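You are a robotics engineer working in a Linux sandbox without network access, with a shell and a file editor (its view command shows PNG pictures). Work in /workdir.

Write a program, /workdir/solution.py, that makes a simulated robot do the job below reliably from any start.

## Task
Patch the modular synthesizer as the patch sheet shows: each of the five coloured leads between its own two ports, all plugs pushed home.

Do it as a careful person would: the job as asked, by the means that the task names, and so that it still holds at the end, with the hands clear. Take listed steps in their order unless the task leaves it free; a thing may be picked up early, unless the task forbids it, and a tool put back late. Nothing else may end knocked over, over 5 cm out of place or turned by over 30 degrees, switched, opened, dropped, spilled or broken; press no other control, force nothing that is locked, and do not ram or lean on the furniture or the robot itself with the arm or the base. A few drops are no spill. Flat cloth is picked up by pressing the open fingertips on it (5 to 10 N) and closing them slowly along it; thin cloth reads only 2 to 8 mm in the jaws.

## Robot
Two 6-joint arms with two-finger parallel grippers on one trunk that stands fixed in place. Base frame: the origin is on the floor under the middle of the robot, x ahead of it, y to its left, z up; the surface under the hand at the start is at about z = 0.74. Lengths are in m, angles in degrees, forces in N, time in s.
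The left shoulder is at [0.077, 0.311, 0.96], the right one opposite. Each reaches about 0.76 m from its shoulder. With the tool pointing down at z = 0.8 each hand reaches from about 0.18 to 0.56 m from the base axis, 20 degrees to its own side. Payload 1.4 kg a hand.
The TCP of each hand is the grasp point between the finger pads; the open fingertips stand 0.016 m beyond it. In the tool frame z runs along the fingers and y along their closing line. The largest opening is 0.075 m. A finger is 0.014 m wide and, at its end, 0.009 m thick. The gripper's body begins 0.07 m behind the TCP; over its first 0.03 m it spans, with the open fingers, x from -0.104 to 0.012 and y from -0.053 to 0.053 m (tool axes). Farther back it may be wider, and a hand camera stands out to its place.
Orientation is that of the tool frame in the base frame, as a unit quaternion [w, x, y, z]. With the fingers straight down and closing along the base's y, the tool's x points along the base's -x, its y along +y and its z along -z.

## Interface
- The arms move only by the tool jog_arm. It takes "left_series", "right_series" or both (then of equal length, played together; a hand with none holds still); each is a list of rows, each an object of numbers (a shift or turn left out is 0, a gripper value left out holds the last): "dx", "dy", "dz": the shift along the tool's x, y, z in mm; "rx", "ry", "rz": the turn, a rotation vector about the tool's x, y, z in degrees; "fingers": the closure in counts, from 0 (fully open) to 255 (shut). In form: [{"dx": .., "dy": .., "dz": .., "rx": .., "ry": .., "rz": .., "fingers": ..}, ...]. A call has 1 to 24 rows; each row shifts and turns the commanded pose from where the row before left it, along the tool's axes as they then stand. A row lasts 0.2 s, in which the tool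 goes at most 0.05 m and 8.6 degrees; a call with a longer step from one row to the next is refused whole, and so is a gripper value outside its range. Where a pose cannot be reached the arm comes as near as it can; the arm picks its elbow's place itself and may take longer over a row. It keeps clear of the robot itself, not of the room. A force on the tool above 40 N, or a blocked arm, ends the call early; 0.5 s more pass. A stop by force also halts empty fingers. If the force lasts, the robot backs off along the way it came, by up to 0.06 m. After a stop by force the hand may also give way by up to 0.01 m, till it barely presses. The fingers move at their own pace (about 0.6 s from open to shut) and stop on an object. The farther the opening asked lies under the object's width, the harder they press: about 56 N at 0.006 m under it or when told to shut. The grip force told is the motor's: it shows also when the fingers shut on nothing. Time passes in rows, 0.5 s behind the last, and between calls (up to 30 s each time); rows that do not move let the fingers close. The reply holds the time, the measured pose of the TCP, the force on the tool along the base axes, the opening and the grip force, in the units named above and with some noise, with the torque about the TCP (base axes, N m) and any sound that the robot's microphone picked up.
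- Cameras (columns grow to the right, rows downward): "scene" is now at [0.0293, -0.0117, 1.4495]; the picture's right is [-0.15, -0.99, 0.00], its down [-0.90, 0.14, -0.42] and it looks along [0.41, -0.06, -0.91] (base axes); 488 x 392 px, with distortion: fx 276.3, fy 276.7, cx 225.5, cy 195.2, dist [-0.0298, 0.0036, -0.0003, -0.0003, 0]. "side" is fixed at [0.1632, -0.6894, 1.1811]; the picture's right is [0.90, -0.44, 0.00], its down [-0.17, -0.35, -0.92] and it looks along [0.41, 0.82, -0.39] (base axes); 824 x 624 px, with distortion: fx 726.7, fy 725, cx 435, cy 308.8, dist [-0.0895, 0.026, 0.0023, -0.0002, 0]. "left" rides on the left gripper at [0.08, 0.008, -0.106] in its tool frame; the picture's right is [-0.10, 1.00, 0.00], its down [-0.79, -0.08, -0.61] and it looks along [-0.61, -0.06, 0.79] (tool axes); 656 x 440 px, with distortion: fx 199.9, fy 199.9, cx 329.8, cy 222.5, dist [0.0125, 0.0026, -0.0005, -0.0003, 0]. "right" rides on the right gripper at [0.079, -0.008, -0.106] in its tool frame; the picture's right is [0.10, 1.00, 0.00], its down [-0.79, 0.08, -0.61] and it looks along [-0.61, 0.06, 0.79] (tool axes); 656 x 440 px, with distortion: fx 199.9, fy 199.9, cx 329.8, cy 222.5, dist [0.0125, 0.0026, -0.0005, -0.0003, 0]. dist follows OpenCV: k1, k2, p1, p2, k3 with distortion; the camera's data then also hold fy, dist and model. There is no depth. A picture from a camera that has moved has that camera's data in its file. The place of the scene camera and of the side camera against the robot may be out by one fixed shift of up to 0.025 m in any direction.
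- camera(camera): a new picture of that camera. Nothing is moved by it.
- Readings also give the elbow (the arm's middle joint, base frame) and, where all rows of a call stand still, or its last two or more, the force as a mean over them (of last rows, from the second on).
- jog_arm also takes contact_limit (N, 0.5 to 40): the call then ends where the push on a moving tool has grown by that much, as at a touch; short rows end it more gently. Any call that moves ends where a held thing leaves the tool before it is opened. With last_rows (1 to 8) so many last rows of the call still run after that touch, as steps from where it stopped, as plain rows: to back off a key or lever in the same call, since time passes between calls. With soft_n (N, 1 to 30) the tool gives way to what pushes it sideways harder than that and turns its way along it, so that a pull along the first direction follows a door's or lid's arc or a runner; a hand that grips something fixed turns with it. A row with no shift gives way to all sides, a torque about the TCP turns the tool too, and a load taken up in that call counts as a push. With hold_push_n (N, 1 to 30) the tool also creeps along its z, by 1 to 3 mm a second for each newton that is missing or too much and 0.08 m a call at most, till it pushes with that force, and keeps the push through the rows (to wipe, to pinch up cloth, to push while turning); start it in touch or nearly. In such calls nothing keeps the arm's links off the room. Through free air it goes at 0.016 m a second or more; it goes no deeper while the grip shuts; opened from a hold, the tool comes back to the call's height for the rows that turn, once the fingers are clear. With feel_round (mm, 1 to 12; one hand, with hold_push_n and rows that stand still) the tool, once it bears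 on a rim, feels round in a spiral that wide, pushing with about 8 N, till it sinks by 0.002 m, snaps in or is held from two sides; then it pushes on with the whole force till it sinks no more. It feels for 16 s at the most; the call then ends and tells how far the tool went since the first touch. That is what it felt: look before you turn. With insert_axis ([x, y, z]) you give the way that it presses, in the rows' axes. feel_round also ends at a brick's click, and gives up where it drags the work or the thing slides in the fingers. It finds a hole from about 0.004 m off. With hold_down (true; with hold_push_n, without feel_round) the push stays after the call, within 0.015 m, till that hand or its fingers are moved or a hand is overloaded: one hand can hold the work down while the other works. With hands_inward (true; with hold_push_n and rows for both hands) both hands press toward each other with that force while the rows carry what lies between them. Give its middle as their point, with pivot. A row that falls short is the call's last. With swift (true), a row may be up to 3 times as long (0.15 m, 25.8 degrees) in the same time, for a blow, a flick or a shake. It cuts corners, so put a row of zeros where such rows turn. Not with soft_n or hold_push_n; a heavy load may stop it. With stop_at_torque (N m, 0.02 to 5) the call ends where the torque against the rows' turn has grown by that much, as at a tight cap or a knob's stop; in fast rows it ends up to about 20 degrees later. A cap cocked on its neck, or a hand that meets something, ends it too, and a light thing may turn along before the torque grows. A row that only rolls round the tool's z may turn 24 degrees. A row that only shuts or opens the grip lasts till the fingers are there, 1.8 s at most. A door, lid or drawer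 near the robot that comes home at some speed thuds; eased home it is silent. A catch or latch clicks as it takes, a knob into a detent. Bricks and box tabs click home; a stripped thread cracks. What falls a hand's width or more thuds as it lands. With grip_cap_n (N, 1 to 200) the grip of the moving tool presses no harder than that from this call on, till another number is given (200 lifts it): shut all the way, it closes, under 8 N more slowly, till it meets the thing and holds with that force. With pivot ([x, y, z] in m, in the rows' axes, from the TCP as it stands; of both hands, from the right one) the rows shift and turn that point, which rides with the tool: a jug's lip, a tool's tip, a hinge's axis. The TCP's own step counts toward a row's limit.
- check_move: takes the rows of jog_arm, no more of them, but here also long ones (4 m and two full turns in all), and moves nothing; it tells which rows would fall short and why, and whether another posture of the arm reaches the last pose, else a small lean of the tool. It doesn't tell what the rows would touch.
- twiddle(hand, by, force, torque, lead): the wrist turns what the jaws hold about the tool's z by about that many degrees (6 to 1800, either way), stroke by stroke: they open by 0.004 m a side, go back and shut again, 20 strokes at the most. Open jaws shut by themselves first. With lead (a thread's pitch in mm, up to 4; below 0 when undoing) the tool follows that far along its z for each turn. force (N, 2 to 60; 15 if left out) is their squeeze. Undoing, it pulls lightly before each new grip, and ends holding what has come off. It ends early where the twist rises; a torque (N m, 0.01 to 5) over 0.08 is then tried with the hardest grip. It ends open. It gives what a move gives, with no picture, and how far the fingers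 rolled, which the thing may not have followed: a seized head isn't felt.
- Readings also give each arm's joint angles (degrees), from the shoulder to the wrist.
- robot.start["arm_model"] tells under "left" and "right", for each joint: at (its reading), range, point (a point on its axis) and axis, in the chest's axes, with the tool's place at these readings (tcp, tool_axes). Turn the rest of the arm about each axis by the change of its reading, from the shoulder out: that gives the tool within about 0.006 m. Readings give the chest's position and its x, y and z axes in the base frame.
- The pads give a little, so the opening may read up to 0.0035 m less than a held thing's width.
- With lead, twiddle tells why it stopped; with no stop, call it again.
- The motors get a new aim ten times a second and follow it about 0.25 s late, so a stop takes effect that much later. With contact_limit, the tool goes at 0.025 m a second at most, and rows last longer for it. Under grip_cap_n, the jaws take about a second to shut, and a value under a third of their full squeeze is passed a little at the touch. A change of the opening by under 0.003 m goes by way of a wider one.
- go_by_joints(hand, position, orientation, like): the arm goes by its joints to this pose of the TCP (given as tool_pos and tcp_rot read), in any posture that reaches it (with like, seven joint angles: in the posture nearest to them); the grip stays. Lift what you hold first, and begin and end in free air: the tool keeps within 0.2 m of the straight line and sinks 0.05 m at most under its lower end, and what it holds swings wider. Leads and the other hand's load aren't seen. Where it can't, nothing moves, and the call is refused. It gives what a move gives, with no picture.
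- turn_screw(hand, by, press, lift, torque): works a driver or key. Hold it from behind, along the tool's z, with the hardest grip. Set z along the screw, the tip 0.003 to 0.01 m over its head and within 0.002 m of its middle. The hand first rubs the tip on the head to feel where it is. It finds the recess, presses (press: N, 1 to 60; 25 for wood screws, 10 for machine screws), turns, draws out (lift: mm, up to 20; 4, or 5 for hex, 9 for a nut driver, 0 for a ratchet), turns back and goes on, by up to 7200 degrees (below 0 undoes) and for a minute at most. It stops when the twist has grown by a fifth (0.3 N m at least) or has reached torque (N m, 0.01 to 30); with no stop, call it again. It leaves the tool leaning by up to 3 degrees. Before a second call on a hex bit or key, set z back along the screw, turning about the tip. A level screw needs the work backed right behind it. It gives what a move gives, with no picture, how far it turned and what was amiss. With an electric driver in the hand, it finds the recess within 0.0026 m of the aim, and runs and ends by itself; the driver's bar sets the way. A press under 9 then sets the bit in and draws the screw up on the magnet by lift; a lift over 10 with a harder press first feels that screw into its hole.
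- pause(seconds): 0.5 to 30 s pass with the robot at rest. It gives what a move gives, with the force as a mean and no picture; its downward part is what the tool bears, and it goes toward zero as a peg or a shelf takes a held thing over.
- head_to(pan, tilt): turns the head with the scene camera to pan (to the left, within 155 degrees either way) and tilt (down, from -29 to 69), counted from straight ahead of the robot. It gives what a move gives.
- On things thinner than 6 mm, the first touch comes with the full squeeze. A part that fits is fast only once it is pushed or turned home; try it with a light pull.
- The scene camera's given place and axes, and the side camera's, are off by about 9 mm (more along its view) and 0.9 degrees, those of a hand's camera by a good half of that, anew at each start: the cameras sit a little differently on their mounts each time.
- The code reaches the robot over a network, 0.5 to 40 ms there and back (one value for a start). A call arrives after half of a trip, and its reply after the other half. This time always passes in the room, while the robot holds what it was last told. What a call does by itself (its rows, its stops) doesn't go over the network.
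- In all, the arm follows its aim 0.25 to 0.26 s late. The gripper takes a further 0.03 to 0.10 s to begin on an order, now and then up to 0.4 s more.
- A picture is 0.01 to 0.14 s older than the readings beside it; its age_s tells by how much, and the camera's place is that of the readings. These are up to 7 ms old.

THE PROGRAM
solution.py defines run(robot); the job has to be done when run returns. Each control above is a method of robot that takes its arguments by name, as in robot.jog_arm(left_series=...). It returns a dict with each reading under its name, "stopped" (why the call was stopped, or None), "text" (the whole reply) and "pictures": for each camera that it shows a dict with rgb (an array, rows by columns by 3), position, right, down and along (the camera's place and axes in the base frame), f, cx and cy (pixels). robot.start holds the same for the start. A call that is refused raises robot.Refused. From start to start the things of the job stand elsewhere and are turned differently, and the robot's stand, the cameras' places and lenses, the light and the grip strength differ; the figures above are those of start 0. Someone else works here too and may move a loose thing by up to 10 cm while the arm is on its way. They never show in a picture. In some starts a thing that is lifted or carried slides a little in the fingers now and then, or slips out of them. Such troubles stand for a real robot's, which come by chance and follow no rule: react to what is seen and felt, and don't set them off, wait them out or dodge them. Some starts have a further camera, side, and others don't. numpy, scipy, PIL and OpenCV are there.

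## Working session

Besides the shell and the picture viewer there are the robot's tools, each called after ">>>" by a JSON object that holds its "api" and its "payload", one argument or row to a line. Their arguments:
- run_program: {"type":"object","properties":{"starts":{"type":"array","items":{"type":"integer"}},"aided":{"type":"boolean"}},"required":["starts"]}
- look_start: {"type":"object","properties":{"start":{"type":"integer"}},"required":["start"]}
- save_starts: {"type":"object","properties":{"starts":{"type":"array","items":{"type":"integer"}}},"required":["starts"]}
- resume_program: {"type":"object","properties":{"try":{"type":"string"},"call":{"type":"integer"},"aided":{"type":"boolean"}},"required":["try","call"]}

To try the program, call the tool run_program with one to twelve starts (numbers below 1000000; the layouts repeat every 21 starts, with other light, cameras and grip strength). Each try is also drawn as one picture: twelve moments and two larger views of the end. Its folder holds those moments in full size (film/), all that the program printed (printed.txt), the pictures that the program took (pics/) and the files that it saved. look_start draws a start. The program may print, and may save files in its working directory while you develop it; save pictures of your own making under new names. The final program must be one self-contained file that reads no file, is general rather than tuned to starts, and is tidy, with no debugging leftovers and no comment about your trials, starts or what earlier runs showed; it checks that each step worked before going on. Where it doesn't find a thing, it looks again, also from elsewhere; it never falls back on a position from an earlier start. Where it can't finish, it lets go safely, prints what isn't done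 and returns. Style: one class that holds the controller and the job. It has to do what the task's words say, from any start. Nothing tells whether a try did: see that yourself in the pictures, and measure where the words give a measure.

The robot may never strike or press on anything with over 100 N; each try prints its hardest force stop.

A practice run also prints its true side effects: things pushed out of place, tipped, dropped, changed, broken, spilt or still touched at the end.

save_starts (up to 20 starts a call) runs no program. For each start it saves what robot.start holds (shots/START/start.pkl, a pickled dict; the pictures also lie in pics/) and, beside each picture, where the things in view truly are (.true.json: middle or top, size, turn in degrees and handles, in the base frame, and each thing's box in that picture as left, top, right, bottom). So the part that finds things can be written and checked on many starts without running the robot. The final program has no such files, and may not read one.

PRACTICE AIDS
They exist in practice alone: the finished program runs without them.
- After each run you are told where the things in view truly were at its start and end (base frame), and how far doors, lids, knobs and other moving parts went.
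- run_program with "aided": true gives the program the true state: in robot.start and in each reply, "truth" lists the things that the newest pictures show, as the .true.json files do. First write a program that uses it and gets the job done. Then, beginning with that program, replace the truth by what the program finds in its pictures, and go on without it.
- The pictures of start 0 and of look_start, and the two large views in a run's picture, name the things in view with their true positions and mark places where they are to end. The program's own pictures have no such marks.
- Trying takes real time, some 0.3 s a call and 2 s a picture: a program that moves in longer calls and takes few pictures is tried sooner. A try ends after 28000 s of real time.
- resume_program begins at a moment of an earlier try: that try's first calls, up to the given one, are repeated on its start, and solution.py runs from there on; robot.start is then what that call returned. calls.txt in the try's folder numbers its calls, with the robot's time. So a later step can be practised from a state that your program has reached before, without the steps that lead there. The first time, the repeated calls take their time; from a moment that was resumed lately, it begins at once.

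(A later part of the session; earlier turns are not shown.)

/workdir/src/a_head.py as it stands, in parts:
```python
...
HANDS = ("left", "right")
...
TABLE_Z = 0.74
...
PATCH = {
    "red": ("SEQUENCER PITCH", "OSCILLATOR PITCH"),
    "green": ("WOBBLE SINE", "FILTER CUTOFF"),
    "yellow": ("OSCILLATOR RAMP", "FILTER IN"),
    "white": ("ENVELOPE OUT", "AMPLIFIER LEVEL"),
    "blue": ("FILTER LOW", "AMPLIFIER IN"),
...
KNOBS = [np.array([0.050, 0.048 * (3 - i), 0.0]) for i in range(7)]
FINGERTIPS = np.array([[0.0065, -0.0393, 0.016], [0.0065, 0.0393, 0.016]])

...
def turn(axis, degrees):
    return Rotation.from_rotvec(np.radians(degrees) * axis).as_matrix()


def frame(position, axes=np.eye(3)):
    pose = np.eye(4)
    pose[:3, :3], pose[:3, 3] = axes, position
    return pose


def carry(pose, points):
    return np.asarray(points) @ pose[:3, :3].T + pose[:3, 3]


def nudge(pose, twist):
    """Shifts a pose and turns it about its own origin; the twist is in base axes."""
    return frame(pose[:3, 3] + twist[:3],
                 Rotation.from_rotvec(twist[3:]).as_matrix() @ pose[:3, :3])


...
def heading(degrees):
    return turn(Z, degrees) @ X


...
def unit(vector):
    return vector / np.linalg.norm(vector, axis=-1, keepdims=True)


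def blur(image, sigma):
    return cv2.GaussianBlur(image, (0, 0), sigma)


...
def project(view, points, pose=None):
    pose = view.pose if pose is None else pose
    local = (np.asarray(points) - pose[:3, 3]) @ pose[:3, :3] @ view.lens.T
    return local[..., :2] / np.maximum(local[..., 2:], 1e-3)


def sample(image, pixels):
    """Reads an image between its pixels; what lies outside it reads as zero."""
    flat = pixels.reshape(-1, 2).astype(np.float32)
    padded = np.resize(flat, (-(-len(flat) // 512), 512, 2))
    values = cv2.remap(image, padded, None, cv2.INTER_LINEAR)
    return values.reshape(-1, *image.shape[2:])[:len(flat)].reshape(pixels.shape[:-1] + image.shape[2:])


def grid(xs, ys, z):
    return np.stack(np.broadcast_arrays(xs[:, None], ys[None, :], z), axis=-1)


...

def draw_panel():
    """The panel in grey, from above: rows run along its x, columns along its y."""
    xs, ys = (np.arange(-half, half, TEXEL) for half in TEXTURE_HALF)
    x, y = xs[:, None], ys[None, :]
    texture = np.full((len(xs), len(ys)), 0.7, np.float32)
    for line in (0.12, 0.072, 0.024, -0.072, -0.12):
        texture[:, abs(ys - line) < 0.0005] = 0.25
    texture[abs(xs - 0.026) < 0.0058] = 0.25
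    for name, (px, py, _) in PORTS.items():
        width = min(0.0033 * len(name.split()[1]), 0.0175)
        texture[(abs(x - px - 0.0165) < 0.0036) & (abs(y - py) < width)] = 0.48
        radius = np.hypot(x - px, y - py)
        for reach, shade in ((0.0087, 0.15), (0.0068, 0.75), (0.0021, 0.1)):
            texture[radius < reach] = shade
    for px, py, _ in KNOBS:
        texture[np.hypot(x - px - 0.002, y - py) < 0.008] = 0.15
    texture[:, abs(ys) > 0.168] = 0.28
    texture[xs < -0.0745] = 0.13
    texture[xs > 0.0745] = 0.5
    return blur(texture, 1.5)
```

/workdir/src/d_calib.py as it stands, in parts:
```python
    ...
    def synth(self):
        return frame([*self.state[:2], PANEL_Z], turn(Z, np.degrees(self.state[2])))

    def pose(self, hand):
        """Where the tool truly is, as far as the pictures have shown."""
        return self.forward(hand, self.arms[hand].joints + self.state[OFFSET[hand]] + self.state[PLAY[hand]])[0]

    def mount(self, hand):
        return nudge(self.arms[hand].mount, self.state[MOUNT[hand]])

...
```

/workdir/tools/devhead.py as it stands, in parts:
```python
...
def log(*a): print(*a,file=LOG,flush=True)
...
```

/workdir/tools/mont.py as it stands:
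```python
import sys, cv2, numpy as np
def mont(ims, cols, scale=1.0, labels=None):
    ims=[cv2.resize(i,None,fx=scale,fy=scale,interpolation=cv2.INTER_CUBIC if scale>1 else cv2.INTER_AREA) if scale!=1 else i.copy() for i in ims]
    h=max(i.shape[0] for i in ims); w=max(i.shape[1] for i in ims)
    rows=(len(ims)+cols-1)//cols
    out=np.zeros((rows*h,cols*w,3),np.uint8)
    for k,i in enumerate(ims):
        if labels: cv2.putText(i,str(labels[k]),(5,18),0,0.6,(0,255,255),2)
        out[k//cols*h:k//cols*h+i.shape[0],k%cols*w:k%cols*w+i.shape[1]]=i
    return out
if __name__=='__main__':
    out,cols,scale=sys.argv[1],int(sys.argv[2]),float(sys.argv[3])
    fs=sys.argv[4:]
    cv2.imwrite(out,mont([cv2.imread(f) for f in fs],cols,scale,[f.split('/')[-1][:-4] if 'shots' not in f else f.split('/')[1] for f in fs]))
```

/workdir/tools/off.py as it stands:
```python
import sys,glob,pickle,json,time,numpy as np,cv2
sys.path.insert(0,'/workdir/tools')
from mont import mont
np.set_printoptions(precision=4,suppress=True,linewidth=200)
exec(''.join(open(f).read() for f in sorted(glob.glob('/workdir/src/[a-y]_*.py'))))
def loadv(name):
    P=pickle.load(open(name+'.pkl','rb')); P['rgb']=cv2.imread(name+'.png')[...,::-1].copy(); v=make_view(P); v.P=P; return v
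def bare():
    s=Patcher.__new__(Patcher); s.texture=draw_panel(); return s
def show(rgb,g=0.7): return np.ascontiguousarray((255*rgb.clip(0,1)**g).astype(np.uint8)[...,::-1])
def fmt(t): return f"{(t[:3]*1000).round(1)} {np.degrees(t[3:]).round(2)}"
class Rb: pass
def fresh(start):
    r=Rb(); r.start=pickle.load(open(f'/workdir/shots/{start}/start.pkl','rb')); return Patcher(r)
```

View /workdir/v/a.png

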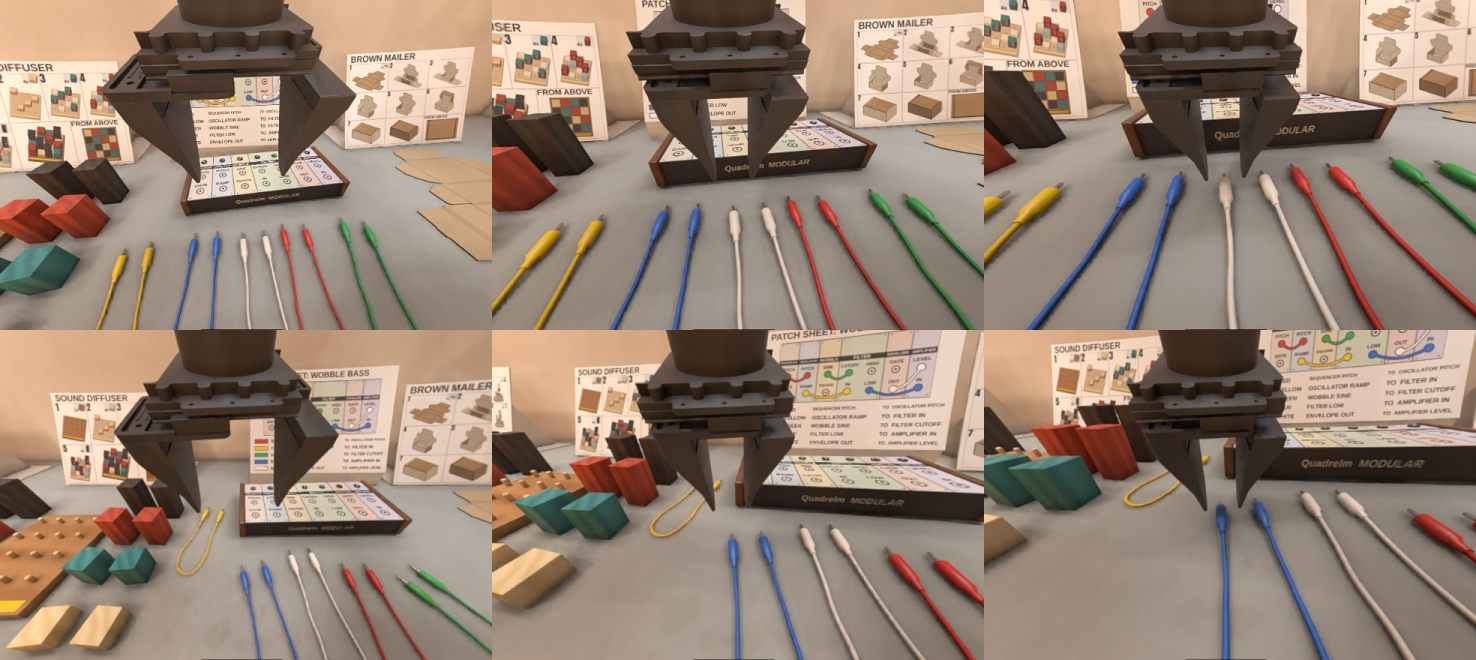

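```bash
cd /workdir && python - <<'E'
s=open('src/a_head.py').read()
s=s.replace('''FINGERTIPS =''','''HUES = {"red": 33, "yellow": 84, "green": 165, "blue": 249}

# A plug's own z runs from its middle toward its pin. Its outline, in mm: place along z, distance
# from the axis, how far the edge faces along z, weight, and whether it has the lead's colour.
PIN_TIP, RIM, PLUG_RADIUS = 0.0255, 0.0125, 0.0055
OUTLINE = np.array([(z, side * r, facing, weight, dyed) for side in (-1, 1) for z, r, facing, weight, dyed in (
    *[(z, 5.5, 0, 1, 1) for z in (-12, -7, -2, 3, 7, 10.5)], (-16, 4.25, -0.64, 2, 1),
    (-20, 3, 0, 1, 1), (-23.5, 3, 0, 1, 1), (-30, 2.1, 0, 0.7, 1), (12.5, 3.7, 1, 2.5, 1),
    *[(z, 1.75, 0, 0.6, 0) for z in (15.5, 19, 22.5)], (25.4, 0.1, 1, 0.4, 0))])
FINGERTIPS =''')
s=s.replace('''def draw_panel():''','''def plug_pose(middle, axis, up=Z):
    """A plug's pose; its x lies as near to the direction up as it can."""
    across = unit(np.cross(axis, up))
    return frame(middle, np.column_stack([np.cross(across, axis), across, axis]))


def tint(view, colour):
    """For each pixel, from 0 to 1, how well it fits a lead's colour."""
    light = view.rgb / view.table
    red, green, blue = np.log(light + 0.1).transpose(2, 0, 1)
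    a, b = 0.87 * (red - green), (red + green) / 2 - blue
    strength = np.hypot(a, b)
    if colour == "white":
        return ((0.34 - strength) / 0.14).clip(0, 1) * ((light.mean(axis=2) - 0.85) / 0.4).clip(0, 1)
    off = (np.degrees(np.arctan2(b, a)) - HUES[colour] + 180) % 360 - 180
    least = 0.5 if colour == "yellow" else 0.3 if colour == "red" else 0.2
    return ((28 - abs(off)) / 16).clip(0, 1) * ((strength - least) / 0.25).clip(0, 1)


def edge_colours(view):
    """The picture in a form in which a step of shade or of colour counts alike in light and shadow."""
    light = np.log(view.rgb / view.table + 0.4).astype(np.float32)
    shade = light.mean(axis=2, keepdims=True)
    return 2 * light - shade


def outline(view, middles, axes):
    """Where the outlines of such plugs show, and the outward direction there."""
    middles, axes = middles[..., None, :], axes[..., None, :]
    sight = unit(view.pose[:3, 3] - middles)
    across = unit(np.cross(axes, sight))
    along, out, facing = OUTLINE[:, :1] / 1000, OUTLINE[:, 1:2] / 1000, OUTLINE[:, 2:3]
    bulge = (along == RIM) * np.sqrt(np.maximum(PLUG_RADIUS ** 2 - out ** 2, 0))
    deep = -np.sign((sight * axes).sum(-1, keepdims=True)) * np.cross(across, axes)
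    points = middles + along * axes + out * across + bulge * deep
    pixels = project(view, points)
    tangent = project(view, points + 0.001 * (np.sqrt(1 - facing ** 2) * axes - facing * np.sign(out) * across))
    normals = unit(tangent - pixels + 1e-9)[..., ::-1] * (1, -1)
    outward = project(view, points + 0.001 * (np.sign(out) * (facing < 1) * across + facing * axes)) - pixels
    return pixels, normals * np.sign((normals * outward).sum(-1, keepdims=True))


def draw_panel():''')
open('src/a_head.py','w').write(s)
E
cat > src/f_plug.py <<'E'

    def seek_plugs(self, view, colour, middles, axes, most=2):
        """The best separate matches, as (score, middle, axis), among these middles and axes."""
        colours = blur(edge_colours(view), 0.6)
        gy, gx = np.gradient(colours, axis=(0, 1))
        field = np.dstack([(gx * gx - gy * gy).sum(2), 2 * (gx * gy).sum(2)])
        field = blur(field / ((gx * gx + gy * gy).sum(2, keepdims=True) + 0.02 ** 2), 0.6)
        dye = tint(view, colour)
        middles = middles[sample(dye, project(view, middles)) > 0.4]
        inner = np.array([-11, -5, 3, 9, -21, -29, -36, 19, 33])[:, None] / 1000
        shares = np.array([1, 1, 1, 1, 0.5, 0.5, 0.5, -0.5, -0.5]) / 5.5
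        weights = OUTLINE[:, 3] / OUTLINE[:, 3].sum()
        found = []
        for axis in axes:
            fill = sample(dye, project(view, middles[:, None] + inner * axis)) @ shares
            likely = np.nonzero(fill > 0.35)[0]
            if not len(likely):
                continue
            pixels, normals = outline(view, middles[likely], axis[None])
            nx, ny = normals[..., 0], normals[..., 1]
            edges = (sample(field, pixels) * np.stack([nx * nx - ny * ny, 2 * nx * ny], -1)).sum(-1) @ weights
            scores = edges * (0.4 + 0.6 * fill[likely])
            found += [(scores[k], middles[likely[k]], axis) for k in np.argsort(-scores)[:40]]
        best = []
        for match in sorted(found, key=lambda match: -match[0]):
            sight = unit(match[1] - view.pose[:3, 3])
            if len(best) < most and all(np.linalg.norm(np.cross(other[1] - match[1], sight)) > 0.011 for other in best):
                best.append(match)
        return best

    def trace_edges(self, view, colours, dye, plug, reach):
        """The edge nearest to each point of a plug's outline: place, direction and trust."""
        pixels, normals = outline(view, plug[:3, 3], plug[:3, 2])
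        steps = np.arange(-6, 6.1, 0.5)
        lines = pixels[:, None] + steps[:, None] * normals[:, None]
        along = (normals[:, ::-1] * (1, -1) * np.where(OUTLINE[:, 2:3], 0.5, 1.5))[:, None]
        profiles = sum(sample(colours, lines + k * along) for k in (-1, 0, 1)) / 3
        slopes = np.linalg.norm(np.gradient(profiles, 0.5, axis=1), axis=2)
        dyed = sample(dye, lines - 1.5 * normals[:, None])
        merits = np.sqrt(slopes) * np.exp(-0.5 * (steps / reach) ** 2) * np.where(OUTLINE[:, 4:], dyed + 0.05, 1)
        merits[(slopes < np.roll(slopes, 1, 1)) | (slopes < np.roll(slopes, -1, 1)) | (abs(steps) > 5.6)] = 0
        rows, at = np.arange(len(pixels)), merits.argmax(1).clip(1, len(steps) - 2)
        a, b, c = (slopes[rows, at + k] for k in (-1, 0, 1))
        shift = steps[at] + 0.25 * (a - c) / np.minimum(a - 2 * b + c, -1e-9)
        trust = b / (b + 0.04) * np.where(OUTLINE[:, 4], dyed[rows, at], 0.7) * (merits[rows, at] > 0)
        return pixels + shift.clip(-6, 6)[:, None] * normals, normals, trust

    def fit_plug(self, views, colour, guess, spread):
        """Fits a plug's outline in these views; gives its pose and each view's share of agreeing edges.

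        The spread tells how far the guess may be off: along its own x, y and z, and about its x and y.
        """
        images = [(edge_colours(view), tint(view, colour)) for view in views]
        spread, x = np.r_[spread, 1e-9], np.zeros(6 + len(views))

        def posed(x):
            return guess @ nudge(np.eye(4), x[:6] * spread)

        def gaps(x):
            plug = posed(x)
            return np.array([((outline(view, plug[:3, 3], plug[:3, 2])[0] - places) * normals).sum(1) + 0.25 * swell
                             for view, swell, (places, normals, _) in zip(views, x[6:], edges)])
        for reach, slack in ((3, 2), (2, 1.2), (1.5, 0.8), (1, 0.5), (1, 0.5)):
            edges = [self.trace_edges(view, *image, posed(x), reach) for view, image in zip(views, images)]
            trust = np.array([edge[2] for edge in edges])
            slopes = np.stack([(gaps(x + 0.01 * d) - gaps(x)).ravel() * 100 for d in np.eye(len(x))], axis=1)
            for _ in range(3):
                now = gaps(x)
                agree = trust / (1 + (now / slack) ** 2) ** 2
                weighted = slopes.T * agree.ravel() / 0.3 ** 2
                x -= np.linalg.solve(weighted @ slopes + np.eye(len(x)), weighted @ now.ravel() + x)
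        self.debug = (edges, agree)
        return posed(x), agree @ OUTLINE[:, 3] / OUTLINE[:, 3].sum()

    def table_colour(self, view):
        spots = sample(view.rgb, project(view, grid(np.arange(0.3, 0.45, 0.01), np.arange(-0.2, 0.2, 0.01), TABLE_Z)))
        spots = spots.reshape(-1, 3)
        shade = spots.mean(axis=1)
        return np.median(spots[shade > 0.6 * np.percentile(shade, 80)], axis=0)
E
cat >> tools/off.py <<'E'
def runviews(d):
    """views of a run with poses from the stored controller state"""
    out=[]; tb={}
    for f in sorted(glob.glob(d+'/[0-9]*.pkl')):
        v=loadv(f[:-4]); v.name=f.split('/')[-1][:-4]; v.cam=v.name.split('_')[1]; s=bare(); s.__dict__.update(v.P['ctl']); v.s=s
        if v.cam in HANDS:
            v.pose=s.pose(v.cam)@s.mount(v.cam)
            if v.cam not in tb: tb[v.cam]=s.table_colour(v)
            v.table=tb[v.cam]
        out.append(v)
    return out
def truth(v,col):
    st=v.P['synth_true']; M=v.s.synth@np.linalg.inv(st) if st is not None else np.eye(4)
    return [(carry(M,t['centre']),M[:3,:3]@heading(t['yaw']+90),t['tilt']) for t in v.P['truth'] or [] if t['name']==col+' plug']
def crop(v,plug,agree=None,edges=None,r=36,z=4):
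    px,n=outline(v,plug[:3,3],plug[:3,2]); c=np.round(project(v,plug[:3,3])).astype(int)
    im=cv2.copyMakeBorder(show(v.rgb),200,200,200,200,0)[c[1]+200-r-12:c[1]+200+r+12,c[0]+200-r:c[0]+200+r]
    if im.shape[:2]!=(2*r+24,2*r): return np.zeros(((2*r+24)*z,2*r*z,3),np.uint8)
    im=cv2.resize(im,None,fx=z,fy=z,interpolation=cv2.INTER_CUBIC)
    for k,p in enumerate(px):
        q=((p-c+(r,r+12)+.5)*z-.5).round().astype(int); cv2.circle(im,tuple(map(int,q)),1,(0,255,0) if agree is None or agree[k]>.25 else (255,0,255),-1)
    return im[::-1,::-1].copy()
E
cat > /tmp/t1.py <<'E'
exec(open('/workdir/tools/off.py').read())
ims=[]
for k,col in enumerate(PATCH):
    V=runviews(f'runs/024_start{k}'); s=bare()
    for v in V:
        if v.name.endswith('far'): grp=[]
        if v.name.endswith(('far','near','round')):
            tr=min(truth(v,col),key=lambda p:p[0][2])[0]; t0=time.time()
            mid=tr+np.array([.01,-.012,.008]); sight=unit((mid-v.pose[:3,3])*[1,1,0]); ac=np.cross(sight,Z)
            g=np.arange(-.07,.07,.0012); pts=np.concatenate([(mid+g[:,None,None]*ac+g[None,:,None]*Z+d*sight).reshape(-1,3) for d in(-.04,-.02,0,.02,.04)])
            m=s.seek_plugs(v,col,pts,[turn(sight,a)@-Z for a in range(-24,25,8)])
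            if not m: print(v.name,'none'); continue
            P,q=s.fit_plug([v],col,plug_pose(m[0][1],m[0][2],sight),[.03,.005,.005,.2,.07]); grp.append((v,P))
            print(col,v.name,[round(float(x[0]),2) for x in m],q.round(2),((P[:3,3]-tr)*1000@np.c_[sight,ac,Z]).round(1),round(time.time()-t0,1),end=' ')
            if col=='white' or v.name.endswith('near') and len(ims)%2: pass
            if col in('white','yellow'): ims.append(crop(v,P,s.debug[1][0]))
            if len(grp)>1:
                P,q=s.fit_plug([g[0] for g in grp],col,P,[.02,.005,.005,.1,.1]); print('joint',q.round(2),((P[:3,3]-tr)*1000@np.c_[sight,ac,Z]).round(1),np.degrees(np.arccos(-P[2,2])).round(1),min(truth(v,col),key=lambda p:p[0][2])[2],end='')
            print()
cv2.imwrite('v/a.png',mont(ims,6))
E
python /tmp/t1.py
```

```text
red 011_left_far [0.78, 0.31] [0.68] [-9.  -0.7  0.4] 0.6 
red 012_left_near [0.81, 0.42] [0.71] [ 0.6 -0.   0.6] 0.5 joint [0.7  0.73] [1.5 0.  0.7] 3.1 4
red 013_left_round [0.79, 0.41] [0.56] [-1.5 -0.4 -0.1] 0.5 joint [0.67 0.57 0.59] [ 1.2 -0.2  0.4] 3.2 4
red 015_right_far [0.59, 0.47] [0.5] [-6.9  0.7  0.9] 1.1 
red 016_right_near [0.78, 0.37] [0.57] [-3.7  0.7  1. ] 0.6 joint [0.52 0.54] [0.8 0.4 0.9] 1.3 1
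red 017_right_round [0.81, 0.42] [0.58] [-0.7  1.   0.5] 0.6 joint [0.5  0.29 0.59] [-0.5  0.9  0.6] 2.8 1
green 011_left_far [0.48] [0.11] [4.1 0.6 0.1] 0.3 
green 012_left_near [0.36] [0.09] [45.  -0.9 -3.7] 0.2 joint [0.01 0.09] [46.2 -0.9 -3.7] 0.4 3
green 013_left_round [0.52] [0.1] [ 3.5  0.2 -0.1] 0.3 joint [0.09 0.07 0.09] [-1.1  0.3 -0. ] 3.2 3
green 015_right_far [0.57, 0.34] [0.23] [-2.5  0.9 -0.2] 0.4 
green 016_right_near [0.6, 0.17] [0.23] [-0.1 -1.2  1. ] 0.4 joint [0.28 0.18] [ 5.3 -1.5  0.5] 3.8 4
green 017_right_round [0.59, 0.25] [0.19] [18.1 -1.1  0.3] 0.4 joint [0.21 0.09 0.18] [ 5.  -0.6 -0.4] 5.5 4
yellow 011_right_far [0.72, 0.45] [0.51] [-23.2  -0.7   1.1] 0.8 
yellow 012_right_near [0.75, 0.4] [0.56] [-0.4  0.2  0.6] 0.5 joint [0.29 0.53] [-3.4  0.4  1.2] 12.0 4
yellow 013_right_round [0.8, 0.53] [0.53] [-1.9 -0.2  1. ] 0.4 joint [0.49 0.38 0.48] [-8.7  0.6  1.2] 2.0 4
yellow 015_left_far [0.71, 0.44] [0.67] [6.8 2.7 0.5] 0.5 
yellow 016_left_near [0.69, 0.39] [0.68] [-1.8  1.6  1.1] 0.4 joint [0.   0.69] [-2.8  1.6  1.2] 3.8 5
yellow 017_left_round [0.7, 0.22] [0.63] [0.8 0.9 1. ] 0.5 joint [0.01 0.41 0.51] [4.  1.1 1. ] 4.1 5
white 011_right_far [0.75, 0.46] [0.53] [-11.4  -0.9   2.5] 1.6 
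white 012_right_near [0.39, 0.36] [0.26] [29.6 -4.9  1.9] 3.1 joint [0.13 0.27] [34.4 -4.9  1.2] 7.9 3
white 013_right_round [0.51, 0.36] [0.29] [-2.7 -1.8  0.5] 2.5 joint [0.53 0.14 0.12] [-5.4 -2.   2. ] 1.9 3
white 015_left_far [0.34, 0.33] [0.22] [45.1  0.8  9.4] 2.0 
white 016_left_near [0.39, 0.36] [0.29] [53.7 39.3  2.5] 2.8 joint [0.08 0.27] [67.2 42.5  0.9] 26.0 5
white 017_left_round [0.38, 0.36] [0.29] [ 2.1 12.8  9.1] 2.7 joint [0.08 0.24 0.28] [ 5.3 13.5  8.9] 12.3 5
blue 011_right_far [0.73, 0.37] [0.52] [-1.7 -0.2  0.5] 0.4 
blue 012_right_near [0.75, 0.5] [0.61] [ 2.8 -0.5  1.1] 0.4 joint [0.5  0.51] [-2.8 -0.1  0.7] 4.0 3
blue 013_right_round [0.78, 0.4] [0.43] [-7.2 -0.8 -1.3] 0.4 joint [0.46 0.53 0.49] [-2.9 -1.4  0.3] 4.2 3
blue 015_left_far [0.64, 0.41] [0.63] [-5.2 -0.1  0.8] 0.4 
blue 016_left_near [0.67, 0.27] [0.51] [-8.  -0.   0.8] 0.4 joint [0.62 0.56] [ 0.5 -0.1  1. ] 4.2 4
blue 017_left_round [0.57, 0.43] [0.64] [-1.8 -0.4  0.4] 0.4 joint [0.52 0.26 0.46] [-0.5 -0.3  0.4] 4.3 4
```

```bash
cd /workdir && ls && wc -l src/*.py tools/*.py && cat mk.sh lg.sh
```

```text
__pycache__
e1.py
e2.py
e3.py
e4.py
e5.py
e6.py
e7.py
lg.sh
mk.sh
pics
runs
shots
solution.py
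src
start0
tools
v
  225 src/a_head.py
   82 src/b_panel.py
  126 src/c_motion.py
   70 src/d_calib.py
   35 src/e_look.py
   79 src/f_plug.py
   18 src/g_insert.py
   29 tools/arm.py
   20 tools/cam.py
   57 tools/dev.py
   22 tools/dev2.py
   50 tools/devhead.py
   38 tools/kin.py
   14 tools/mont.py
   36 tools/off.py
   45 tools/pan0.py
   13 tools/z3.py
   14 tools/zoom.py
  973 total
cd /workdir; cat src/[a-y]_*.py tools/devhead.py $1 > solution.py; python -m py_compile solution.py
for d in /workdir/runs/$1*; do echo "# $(basename $d)"; grep -v "${2:-look\|settle}" $d/log.txt | sed 's/, array([^)]*)//g; s/ t [0-9.]*//; s/out of reach, approached as far as the arm can://' | cut -c1-110 | tr '\n' '|' | tr -s ' ' | cut -c1-${3:-900}; echo; tail -2 $d/printed.txt | cut -c1-200; done
```

```bash
cd /workdir && cat src/a_head.py src/b_panel.py
```

```text
"""Patches the modular synthesizer with two arms."""
from itertools import combinations
from types import SimpleNamespace

import cv2
import numpy as np
from scipy.optimize import least_squares
from scipy.spatial.transform import Rotation

X, Y, Z = np.eye(3)
HANDS = ("left", "right")
OTHER = {"left": "right", "right": "left"}
SIDE = {"left": 1, "right": -1}

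TABLE_Z = 0.74
PANEL_Z = 0.7895

# The panel's ports from left to right, back row first, and the patch sheet's list.
PORT_NAMES = (
    "SEQUENCER PITCH", "OSCILLATOR PITCH", "WOBBLE SINE", "FILTER CUTOFF",
    "FILTER HIGH", "ENVELOPE GATE", "AMPLIFIER LEVEL",
    "SEQUENCER GATE", "OSCILLATOR RAMP", "WOBBLE SQUARE", "FILTER IN",
    "FILTER LOW", "ENVELOPE OUT", "AMPLIFIER IN")
PORTS = {name: np.array([(-0.008, -0.052)[i // 7], 0.048 * (3 - i % 7), 0.0])
         for i, name in enumerate(PORT_NAMES)}
PATCH = {
    "red": ("SEQUENCER PITCH", "OSCILLATOR PITCH"),
    "green": ("WOBBLE SINE", "FILTER CUTOFF"),
    "yellow": ("OSCILLATOR RAMP", "FILTER IN"),
    "white": ("ENVELOPE OUT", "AMPLIFIER LEVEL"),
    "blue": ("FILTER LOW", "AMPLIFIER IN"),
}
KNOBS = [np.array([0.050, 0.048 * (3 - i), 0.0]) for i in range(7)]
HUES = {"red": 33, "yellow": 84, "green": 165, "blue": 249}

# A plug's own z runs from its middle toward its pin. Its outline, in mm: place along z, distance
# from the axis, how far the edge faces along z, weight, and whether it has the lead's colour.
PIN_TIP, RIM, PLUG_RADIUS = 0.0255, 0.0125, 0.0055
OUTLINE = np.array([(z, side * r, facing, weight, dyed) for side in (-1, 1) for z, r, facing, weight, dyed in (
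    *[(z, 5.5, 0, 1, 1) for z in (-12, -7, -2, 3, 7, 10.5)], (-16, 4.25, -0.64, 2, 1),
    (-20, 3, 0, 1, 1), (-23.5, 3, 0, 1, 1), (-30, 2.1, 0, 0.7, 1), (12.5, 3.7, 1, 2.5, 1),
    *[(z, 1.75, 0, 0.6, 0) for z in (15.5, 19, 22.5)], (25.4, 0.1, 1, 0.4, 0))])
FINGERTIPS = np.array([[0.0065, -0.0393, 0.016], [0.0065, 0.0393, 0.016]])

# What is estimated from the pictures: the synthesizer's x, y and turn, and for each arm its
# joints' fixed errors, their play, and the error of its camera's mount.
SYNTH = slice(0, 3)
OFFSET = {"left": slice(3, 9), "right": slice(21, 27)}
PLAY = {"left": slice(9, 15), "right": slice(27, 33)}
MOUNT = {"left": slice(15, 21), "right": slice(33, 39)}
SYNTH_SPREAD = np.array([0.02, 0.02, 0.04])
PLAY_SPREAD = np.radians([0.2, 0.2, 0.2, 0.3, 0.3, 0.3])
ARM_SPREAD = np.r_[np.radians([1.5, 1.5, 1.5, 3, 3, 3]), PLAY_SPREAD, [0.006] * 3, [0.007] * 3]

FRICTION_LAG = np.radians([0.2, 0.4, 0.4, 0.4, 0.25, 0.3])
JOINT_STIFFNESS = np.array([80, 80, 80, 20, 10, 10])
OPEN, AJAR, SHUT = 0, 150, 255

PARK = (0.32, 0.30, 0.98, -10, 15)
SURVEY = ((0.40, 0.17, 0.98, -10, 10), (0.36, 0.16, 0.90, -45, 55), (0.44, 0.15, 0.88, 5, 30))

TEXEL = 0.00025
TEXTURE_HALF = (0.095, 0.19)


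def turn(axis, degrees):
    return Rotation.from_rotvec(np.radians(degrees) * axis).as_matrix()


def frame(position, axes=np.eye(3)):
    pose = np.eye(4)
    pose[:3, :3], pose[:3, 3] = axes, position
    return pose


def carry(pose, points):
    return np.asarray(points) @ pose[:3, :3].T + pose[:3, 3]


def nudge(pose, twist):
    """Shifts a pose and turns it about its own origin; the twist is in base axes."""
    return frame(pose[:3, 3] + twist[:3],
                 Rotation.from_rotvec(twist[3:]).as_matrix() @ pose[:3, :3])


def twist_between(start, end):
    return np.r_[end[:3, 3] - start[:3, 3],
                 Rotation.from_matrix(end[:3, :3] @ start[:3, :3].T).as_rotvec()]


def tool_pose(stance):
    """A stance is x, y, z, yaw, pitch: fingers down, then leaning by pitch toward the bearing yaw."""
    return frame(stance[:3], turn(Z, stance[3]) @ turn(Y, 180 - stance[4]))


def stance_of(pose):
    yaw = bearing(np.cross(pose[:3, 1], Z))
    return np.r_[pose[:3, 3], yaw, np.degrees(np.arctan2(pose[:3, 2] @ heading(yaw), -pose[2, 2]))]


def sided(hand, stances):
    """Stances are written for the left hand and mirrored for the right."""
    return np.array(stances, float) * [1, SIDE[hand], 1, SIDE[hand], 1]


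def heading(degrees):
    return turn(Z, degrees) @ X


def bearing(vector):
    return np.degrees(np.arctan2(vector[1], vector[0]))


def unit(vector):
    return vector / np.linalg.norm(vector, axis=-1, keepdims=True)


def blur(image, sigma):
    return cv2.GaussianBlur(image, (0, 0), sigma)


def make_view(picture):
    """A picture without distortion, with its lens and its camera's pose."""
    lens = np.array([[picture["f"], 0, picture["cx"]],
                     [0, picture.get("fy", picture["f"]), picture["cy"]], [0, 0, 1]])
    rgb = np.asarray(picture["rgb"], np.float32) / 255
    maps = cv2.initUndistortRectifyMap(lens, np.array(picture.get("dist", [0.0] * 5), float),
                                       None, lens, rgb.shape[1::-1], cv2.CV_32FC1)
    rgb = cv2.remap(rgb, *maps, cv2.INTER_CUBIC, borderMode=cv2.BORDER_REPLICATE).clip(0, 1)
    axes = np.array([picture["right"], picture["down"], picture["along"]]).T
    return SimpleNamespace(rgb=rgb, grey=rgb.mean(axis=2), lens=lens,
                           pose=frame(picture["position"], Rotation.from_matrix(axes).as_matrix()))


def project(view, points, pose=None):
    pose = view.pose if pose is None else pose
    local = (np.asarray(points) - pose[:3, 3]) @ pose[:3, :3] @ view.lens.T
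    return local[..., :2] / np.maximum(local[..., 2:], 1e-3)


def sample(image, pixels):
    """Reads an image between its pixels; what lies outside it reads as zero."""
    flat = pixels.reshape(-1, 2).astype(np.float32)
    padded = np.resize(flat, (-(-len(flat) // 512), 512, 2))
    values = cv2.remap(image, padded, None, cv2.INTER_LINEAR)
    return values.reshape(-1, *image.shape[2:])[:len(flat)].reshape(pixels.shape[:-1] + image.shape[2:])


def grid(xs, ys, z):
    return np.stack(np.broadcast_arrays(xs[:, None], ys[None, :], z), axis=-1)


def peak(scores):
    """The place (column, row) and height of a score map's best value."""
    row, column = np.unravel_index(scores.argmax(), scores.shape)
    place = np.array([column, row], float)
    for k, line, at in ((0, scores[row], column), (1, scores[:, column], row)):
        if 0 < at < len(line) - 1:
            a, b, c = line[at - 1:at + 2]
            place[k] += 0.5 * (a - c) / min(a - 2 * b + c, -1e-9)
    return place, scores[row, column]


def plug_pose(middle, axis, up=Z):
    """A plug's pose; its x lies as near to the direction up as it can."""
    across = unit(np.cross(axis, up))
    return frame(middle, np.column_stack([np.cross(across, axis), across, axis]))


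def tint(view, colour):
    """For each pixel, from 0 to 1, how well it fits a lead's colour."""
    light = view.rgb / view.table
    red, green, blue = np.log(light + 0.1).transpose(2, 0, 1)
    a, b = 0.87 * (red - green), (red + green) / 2 - blue
    strength = np.hypot(a, b)
    if colour == "white":
        return ((0.34 - strength) / 0.14).clip(0, 1) * ((light.mean(axis=2) - 0.85) / 0.4).clip(0, 1)
    off = (np.degrees(np.arctan2(b, a)) - HUES[colour] + 180) % 360 - 180
    least = 0.5 if colour == "yellow" else 0.3 if colour == "red" else 0.2
    return ((28 - abs(off)) / 16).clip(0, 1) * ((strength - least) / 0.25).clip(0, 1)


def edge_colours(view):
    """The picture in a form in which a step of shade or of colour counts alike in light and shadow."""
    light = np.log(view.rgb / view.table + 0.4).astype(np.float32)
    shade = light.mean(axis=2, keepdims=True)
    return 2 * light - shade


def outline(view, middles, axes):
    """Where the outlines of such plugs show, and the outward direction there."""
    middles, axes = middles[..., None, :], axes[..., None, :]
    sight = unit(view.pose[:3, 3] - middles)
    across = unit(np.cross(axes, sight))
    along, out, facing = OUTLINE[:, :1] / 1000, OUTLINE[:, 1:2] / 1000, OUTLINE[:, 2:3]
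    bulge = (along == RIM) * np.sqrt(np.maximum(PLUG_RADIUS ** 2 - out ** 2, 0))
    deep = -np.sign((sight * axes).sum(-1, keepdims=True)) * np.cross(across, axes)
    points = middles + along * axes + out * across + bulge * deep
    pixels = project(view, points)
    tangent = project(view, points + 0.001 * (np.sqrt(1 - facing ** 2) * axes - facing * np.sign(out) * across))
    normals = unit(tangent - pixels + 1e-9)[..., ::-1] * (1, -1)
    outward = project(view, points + 0.001 * (np.sign(out) * (facing < 1) * across + facing * axes)) - pixels
    return pixels, normals * np.sign((normals * outward).sum(-1, keepdims=True))


def draw_panel():
    """The panel in grey, from above: rows run along its x, columns along its y."""
    xs, ys = (np.arange(-half, half, TEXEL) for half in TEXTURE_HALF)
    x, y = xs[:, None], ys[None, :]
    texture = np.full((len(xs), len(ys)), 0.7, np.float32)
    for line in (0.12, 0.072, 0.024, -0.072, -0.12):
        texture[:, abs(ys - line) < 0.0005] = 0.25
    texture[abs(xs - 0.026) < 0.0058] = 0.25
    for name, (px, py, _) in PORTS.items():
        width = min(0.0033 * len(name.split()[1]), 0.0175)
        texture[(abs(x - px - 0.0165) < 0.0036) & (abs(y - py) < width)] = 0.48
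        radius = np.hypot(x - px, y - py)
        for reach, shade in ((0.0087, 0.15), (0.0068, 0.75), (0.0021, 0.1)):
            texture[radius < reach] = shade
    for px, py, _ in KNOBS:
        texture[np.hypot(x - px - 0.002, y - py) < 0.008] = 0.15
    texture[:, abs(ys) > 0.168] = 0.28
    texture[xs < -0.0745] = 0.13
    texture[xs > 0.0745] = 0.5
    return blur(texture, 1.5)


class Patcher:
    def find_synth(self, view):
        """The panel's pose and the match's quality, from a wide view."""
        step = 0.0025
        template = cv2.resize(blur(self.texture, 5), None, fx=TEXEL / step, fy=TEXEL / step,
                              interpolation=cv2.INTER_AREA)
        template = template - blur(template, 5)
        xs, ys = np.arange(-0.25, 0.25, step), np.arange(-0.5, 0.5, step)
        best = (-1, None)
        for yaw in range(-45, 46, 2):
            plane = frame([0.55, 0, PANEL_Z], turn(Z, yaw))
            flat = sample(view.grey, project(view, carry(plane, grid(xs, ys, 0.0))))
            place, score = peak(cv2.matchTemplate(flat - blur(flat, 5), template, cv2.TM_CCOEFF_NORMED))
            if score > best[0]:
                middle = place[::-1] * step + (xs[0], ys[0]) + TEXTURE_HALF
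                best = (score, plane @ frame([*middle, 0]))
        return best[1], best[0]

    def render_panel(self, view, pose):
        """How the panel would look from a camera at this pose."""
        local = np.linalg.inv(pose) @ self.synth
        to_panel = np.array([[0, TEXEL, -TEXTURE_HALF[0]], [TEXEL, 0, -TEXTURE_HALF[1]], [0, 0, 1]])
        finer = np.array([[3, 0, 1], [0, 5, 2], [0, 0, 1]])
        height, width = view.grey.shape
        image = cv2.warpPerspective(self.texture, finer @ view.lens @ local[:3, [0, 1, 3]] @ to_panel,
                                    (3 * width, 5 * height), borderValue=0.3)
        return blur(cv2.resize(image, (width, height), interpolation=cv2.INTER_AREA), 0.7)

    def match_marks(self, view, pose, reach):
        """Finds rings and knobs near where they are expected: points, pixels, scores."""
        expected = self.render_panel(view, pose)
        limit = np.array(view.grey.shape[::-1])
        corners = np.array([[x, y, 0] for x in (-0.014, 0.016) for y in (-0.015, 0.015)])
        points, pixels, scores = [], [], []
        steep = unit(pose[:3, 3] - self.synth[:3, 3])[2] > 0.5
        for mark in list(PORTS.values()) + KNOBS * int(steep):
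            point = carry(self.synth, mark)
            box = project(view, carry(self.synth, mark + corners), pose)
            low, high = np.floor(box.min(0) - 2).astype(int), np.ceil(box.max(0) + 3).astype(int)
            if (low < 0).any() or (high > limit).any() or (high - low).min() < 6:
                continue
            first, last = np.maximum(low - reach, 0), np.minimum(high + reach, limit)
            place, score = peak(cv2.matchTemplate(
                view.grey[first[1]:last[1], first[0]:last[0]],
                expected[low[1]:high[1], low[0]:high[0]], cv2.TM_CCOEFF_NORMED))
            if score > 0.5:
                points.append(point)
                pixels.append(project(view, point, pose) + place + first - low)
                scores.append(score)
        return np.array(points), np.array(pixels), np.array(scores)

    def register(self, view, reach=24):
        """The marks of the panel (its own axes) that agree on one camera pose, and their pixels."""
        pose = view.pose
        spread = np.r_[[0.012] * 3, [0.05] * 3]
        for reach, slack in ((reach, 2.5), (7, 1.2), (3, 0.7)):
            points, pixels, scores = self.match_marks(view, pose, reach)
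            if len(points) < 4:
                return None
            now = project(view, points, pose)
            slopes = np.stack([(project(view, points, nudge(pose, 1e-3 * d)) - now) * 1e3
                               for d in np.diag(spread)], axis=-1)
            triples = np.array(list(combinations(range(len(points)), 3)))
            a, b = slopes[triples].reshape(-1, 6, 6), (pixels - now)[triples].reshape(-1, 6, 1)
            a_t = a.transpose(0, 2, 1)
            guesses = np.linalg.solve(a_t @ a + 0.3 * np.eye(6), a_t @ b)[..., 0]
            misses = np.linalg.norm(np.einsum("nij,gj->gni", slopes, guesses) - (pixels - now), axis=-1)
            votes = np.maximum(1 - (misses / (1.5 * slack)) ** 2, 0) @ scores - 0.05 * (guesses ** 2).sum(1)
            good = misses[votes.argmax()] < 1.5 * slack
            offset = twist_between(view.pose, pose) / spread

            def residuals(x):
                miss = project(view, points[good], nudge(pose, x * spread)) - pixels[good]
                return np.r_[(miss * scores[good, None] ** 2).ravel(), 0.15 * (x + offset)]
            pose = nudge(pose, spread * least_squares(residuals, np.zeros(6), loss="soft_l1", f_scale=0.3).x)
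        good = np.linalg.norm(project(view, points, pose) - pixels, axis=1) < 0.8
        if good.sum() < 5:
            return None
        return SimpleNamespace(points=carry(np.linalg.inv(self.synth), points[good]), pixels=pixels[good],
                               scores=scores[good], pose=pose)
```

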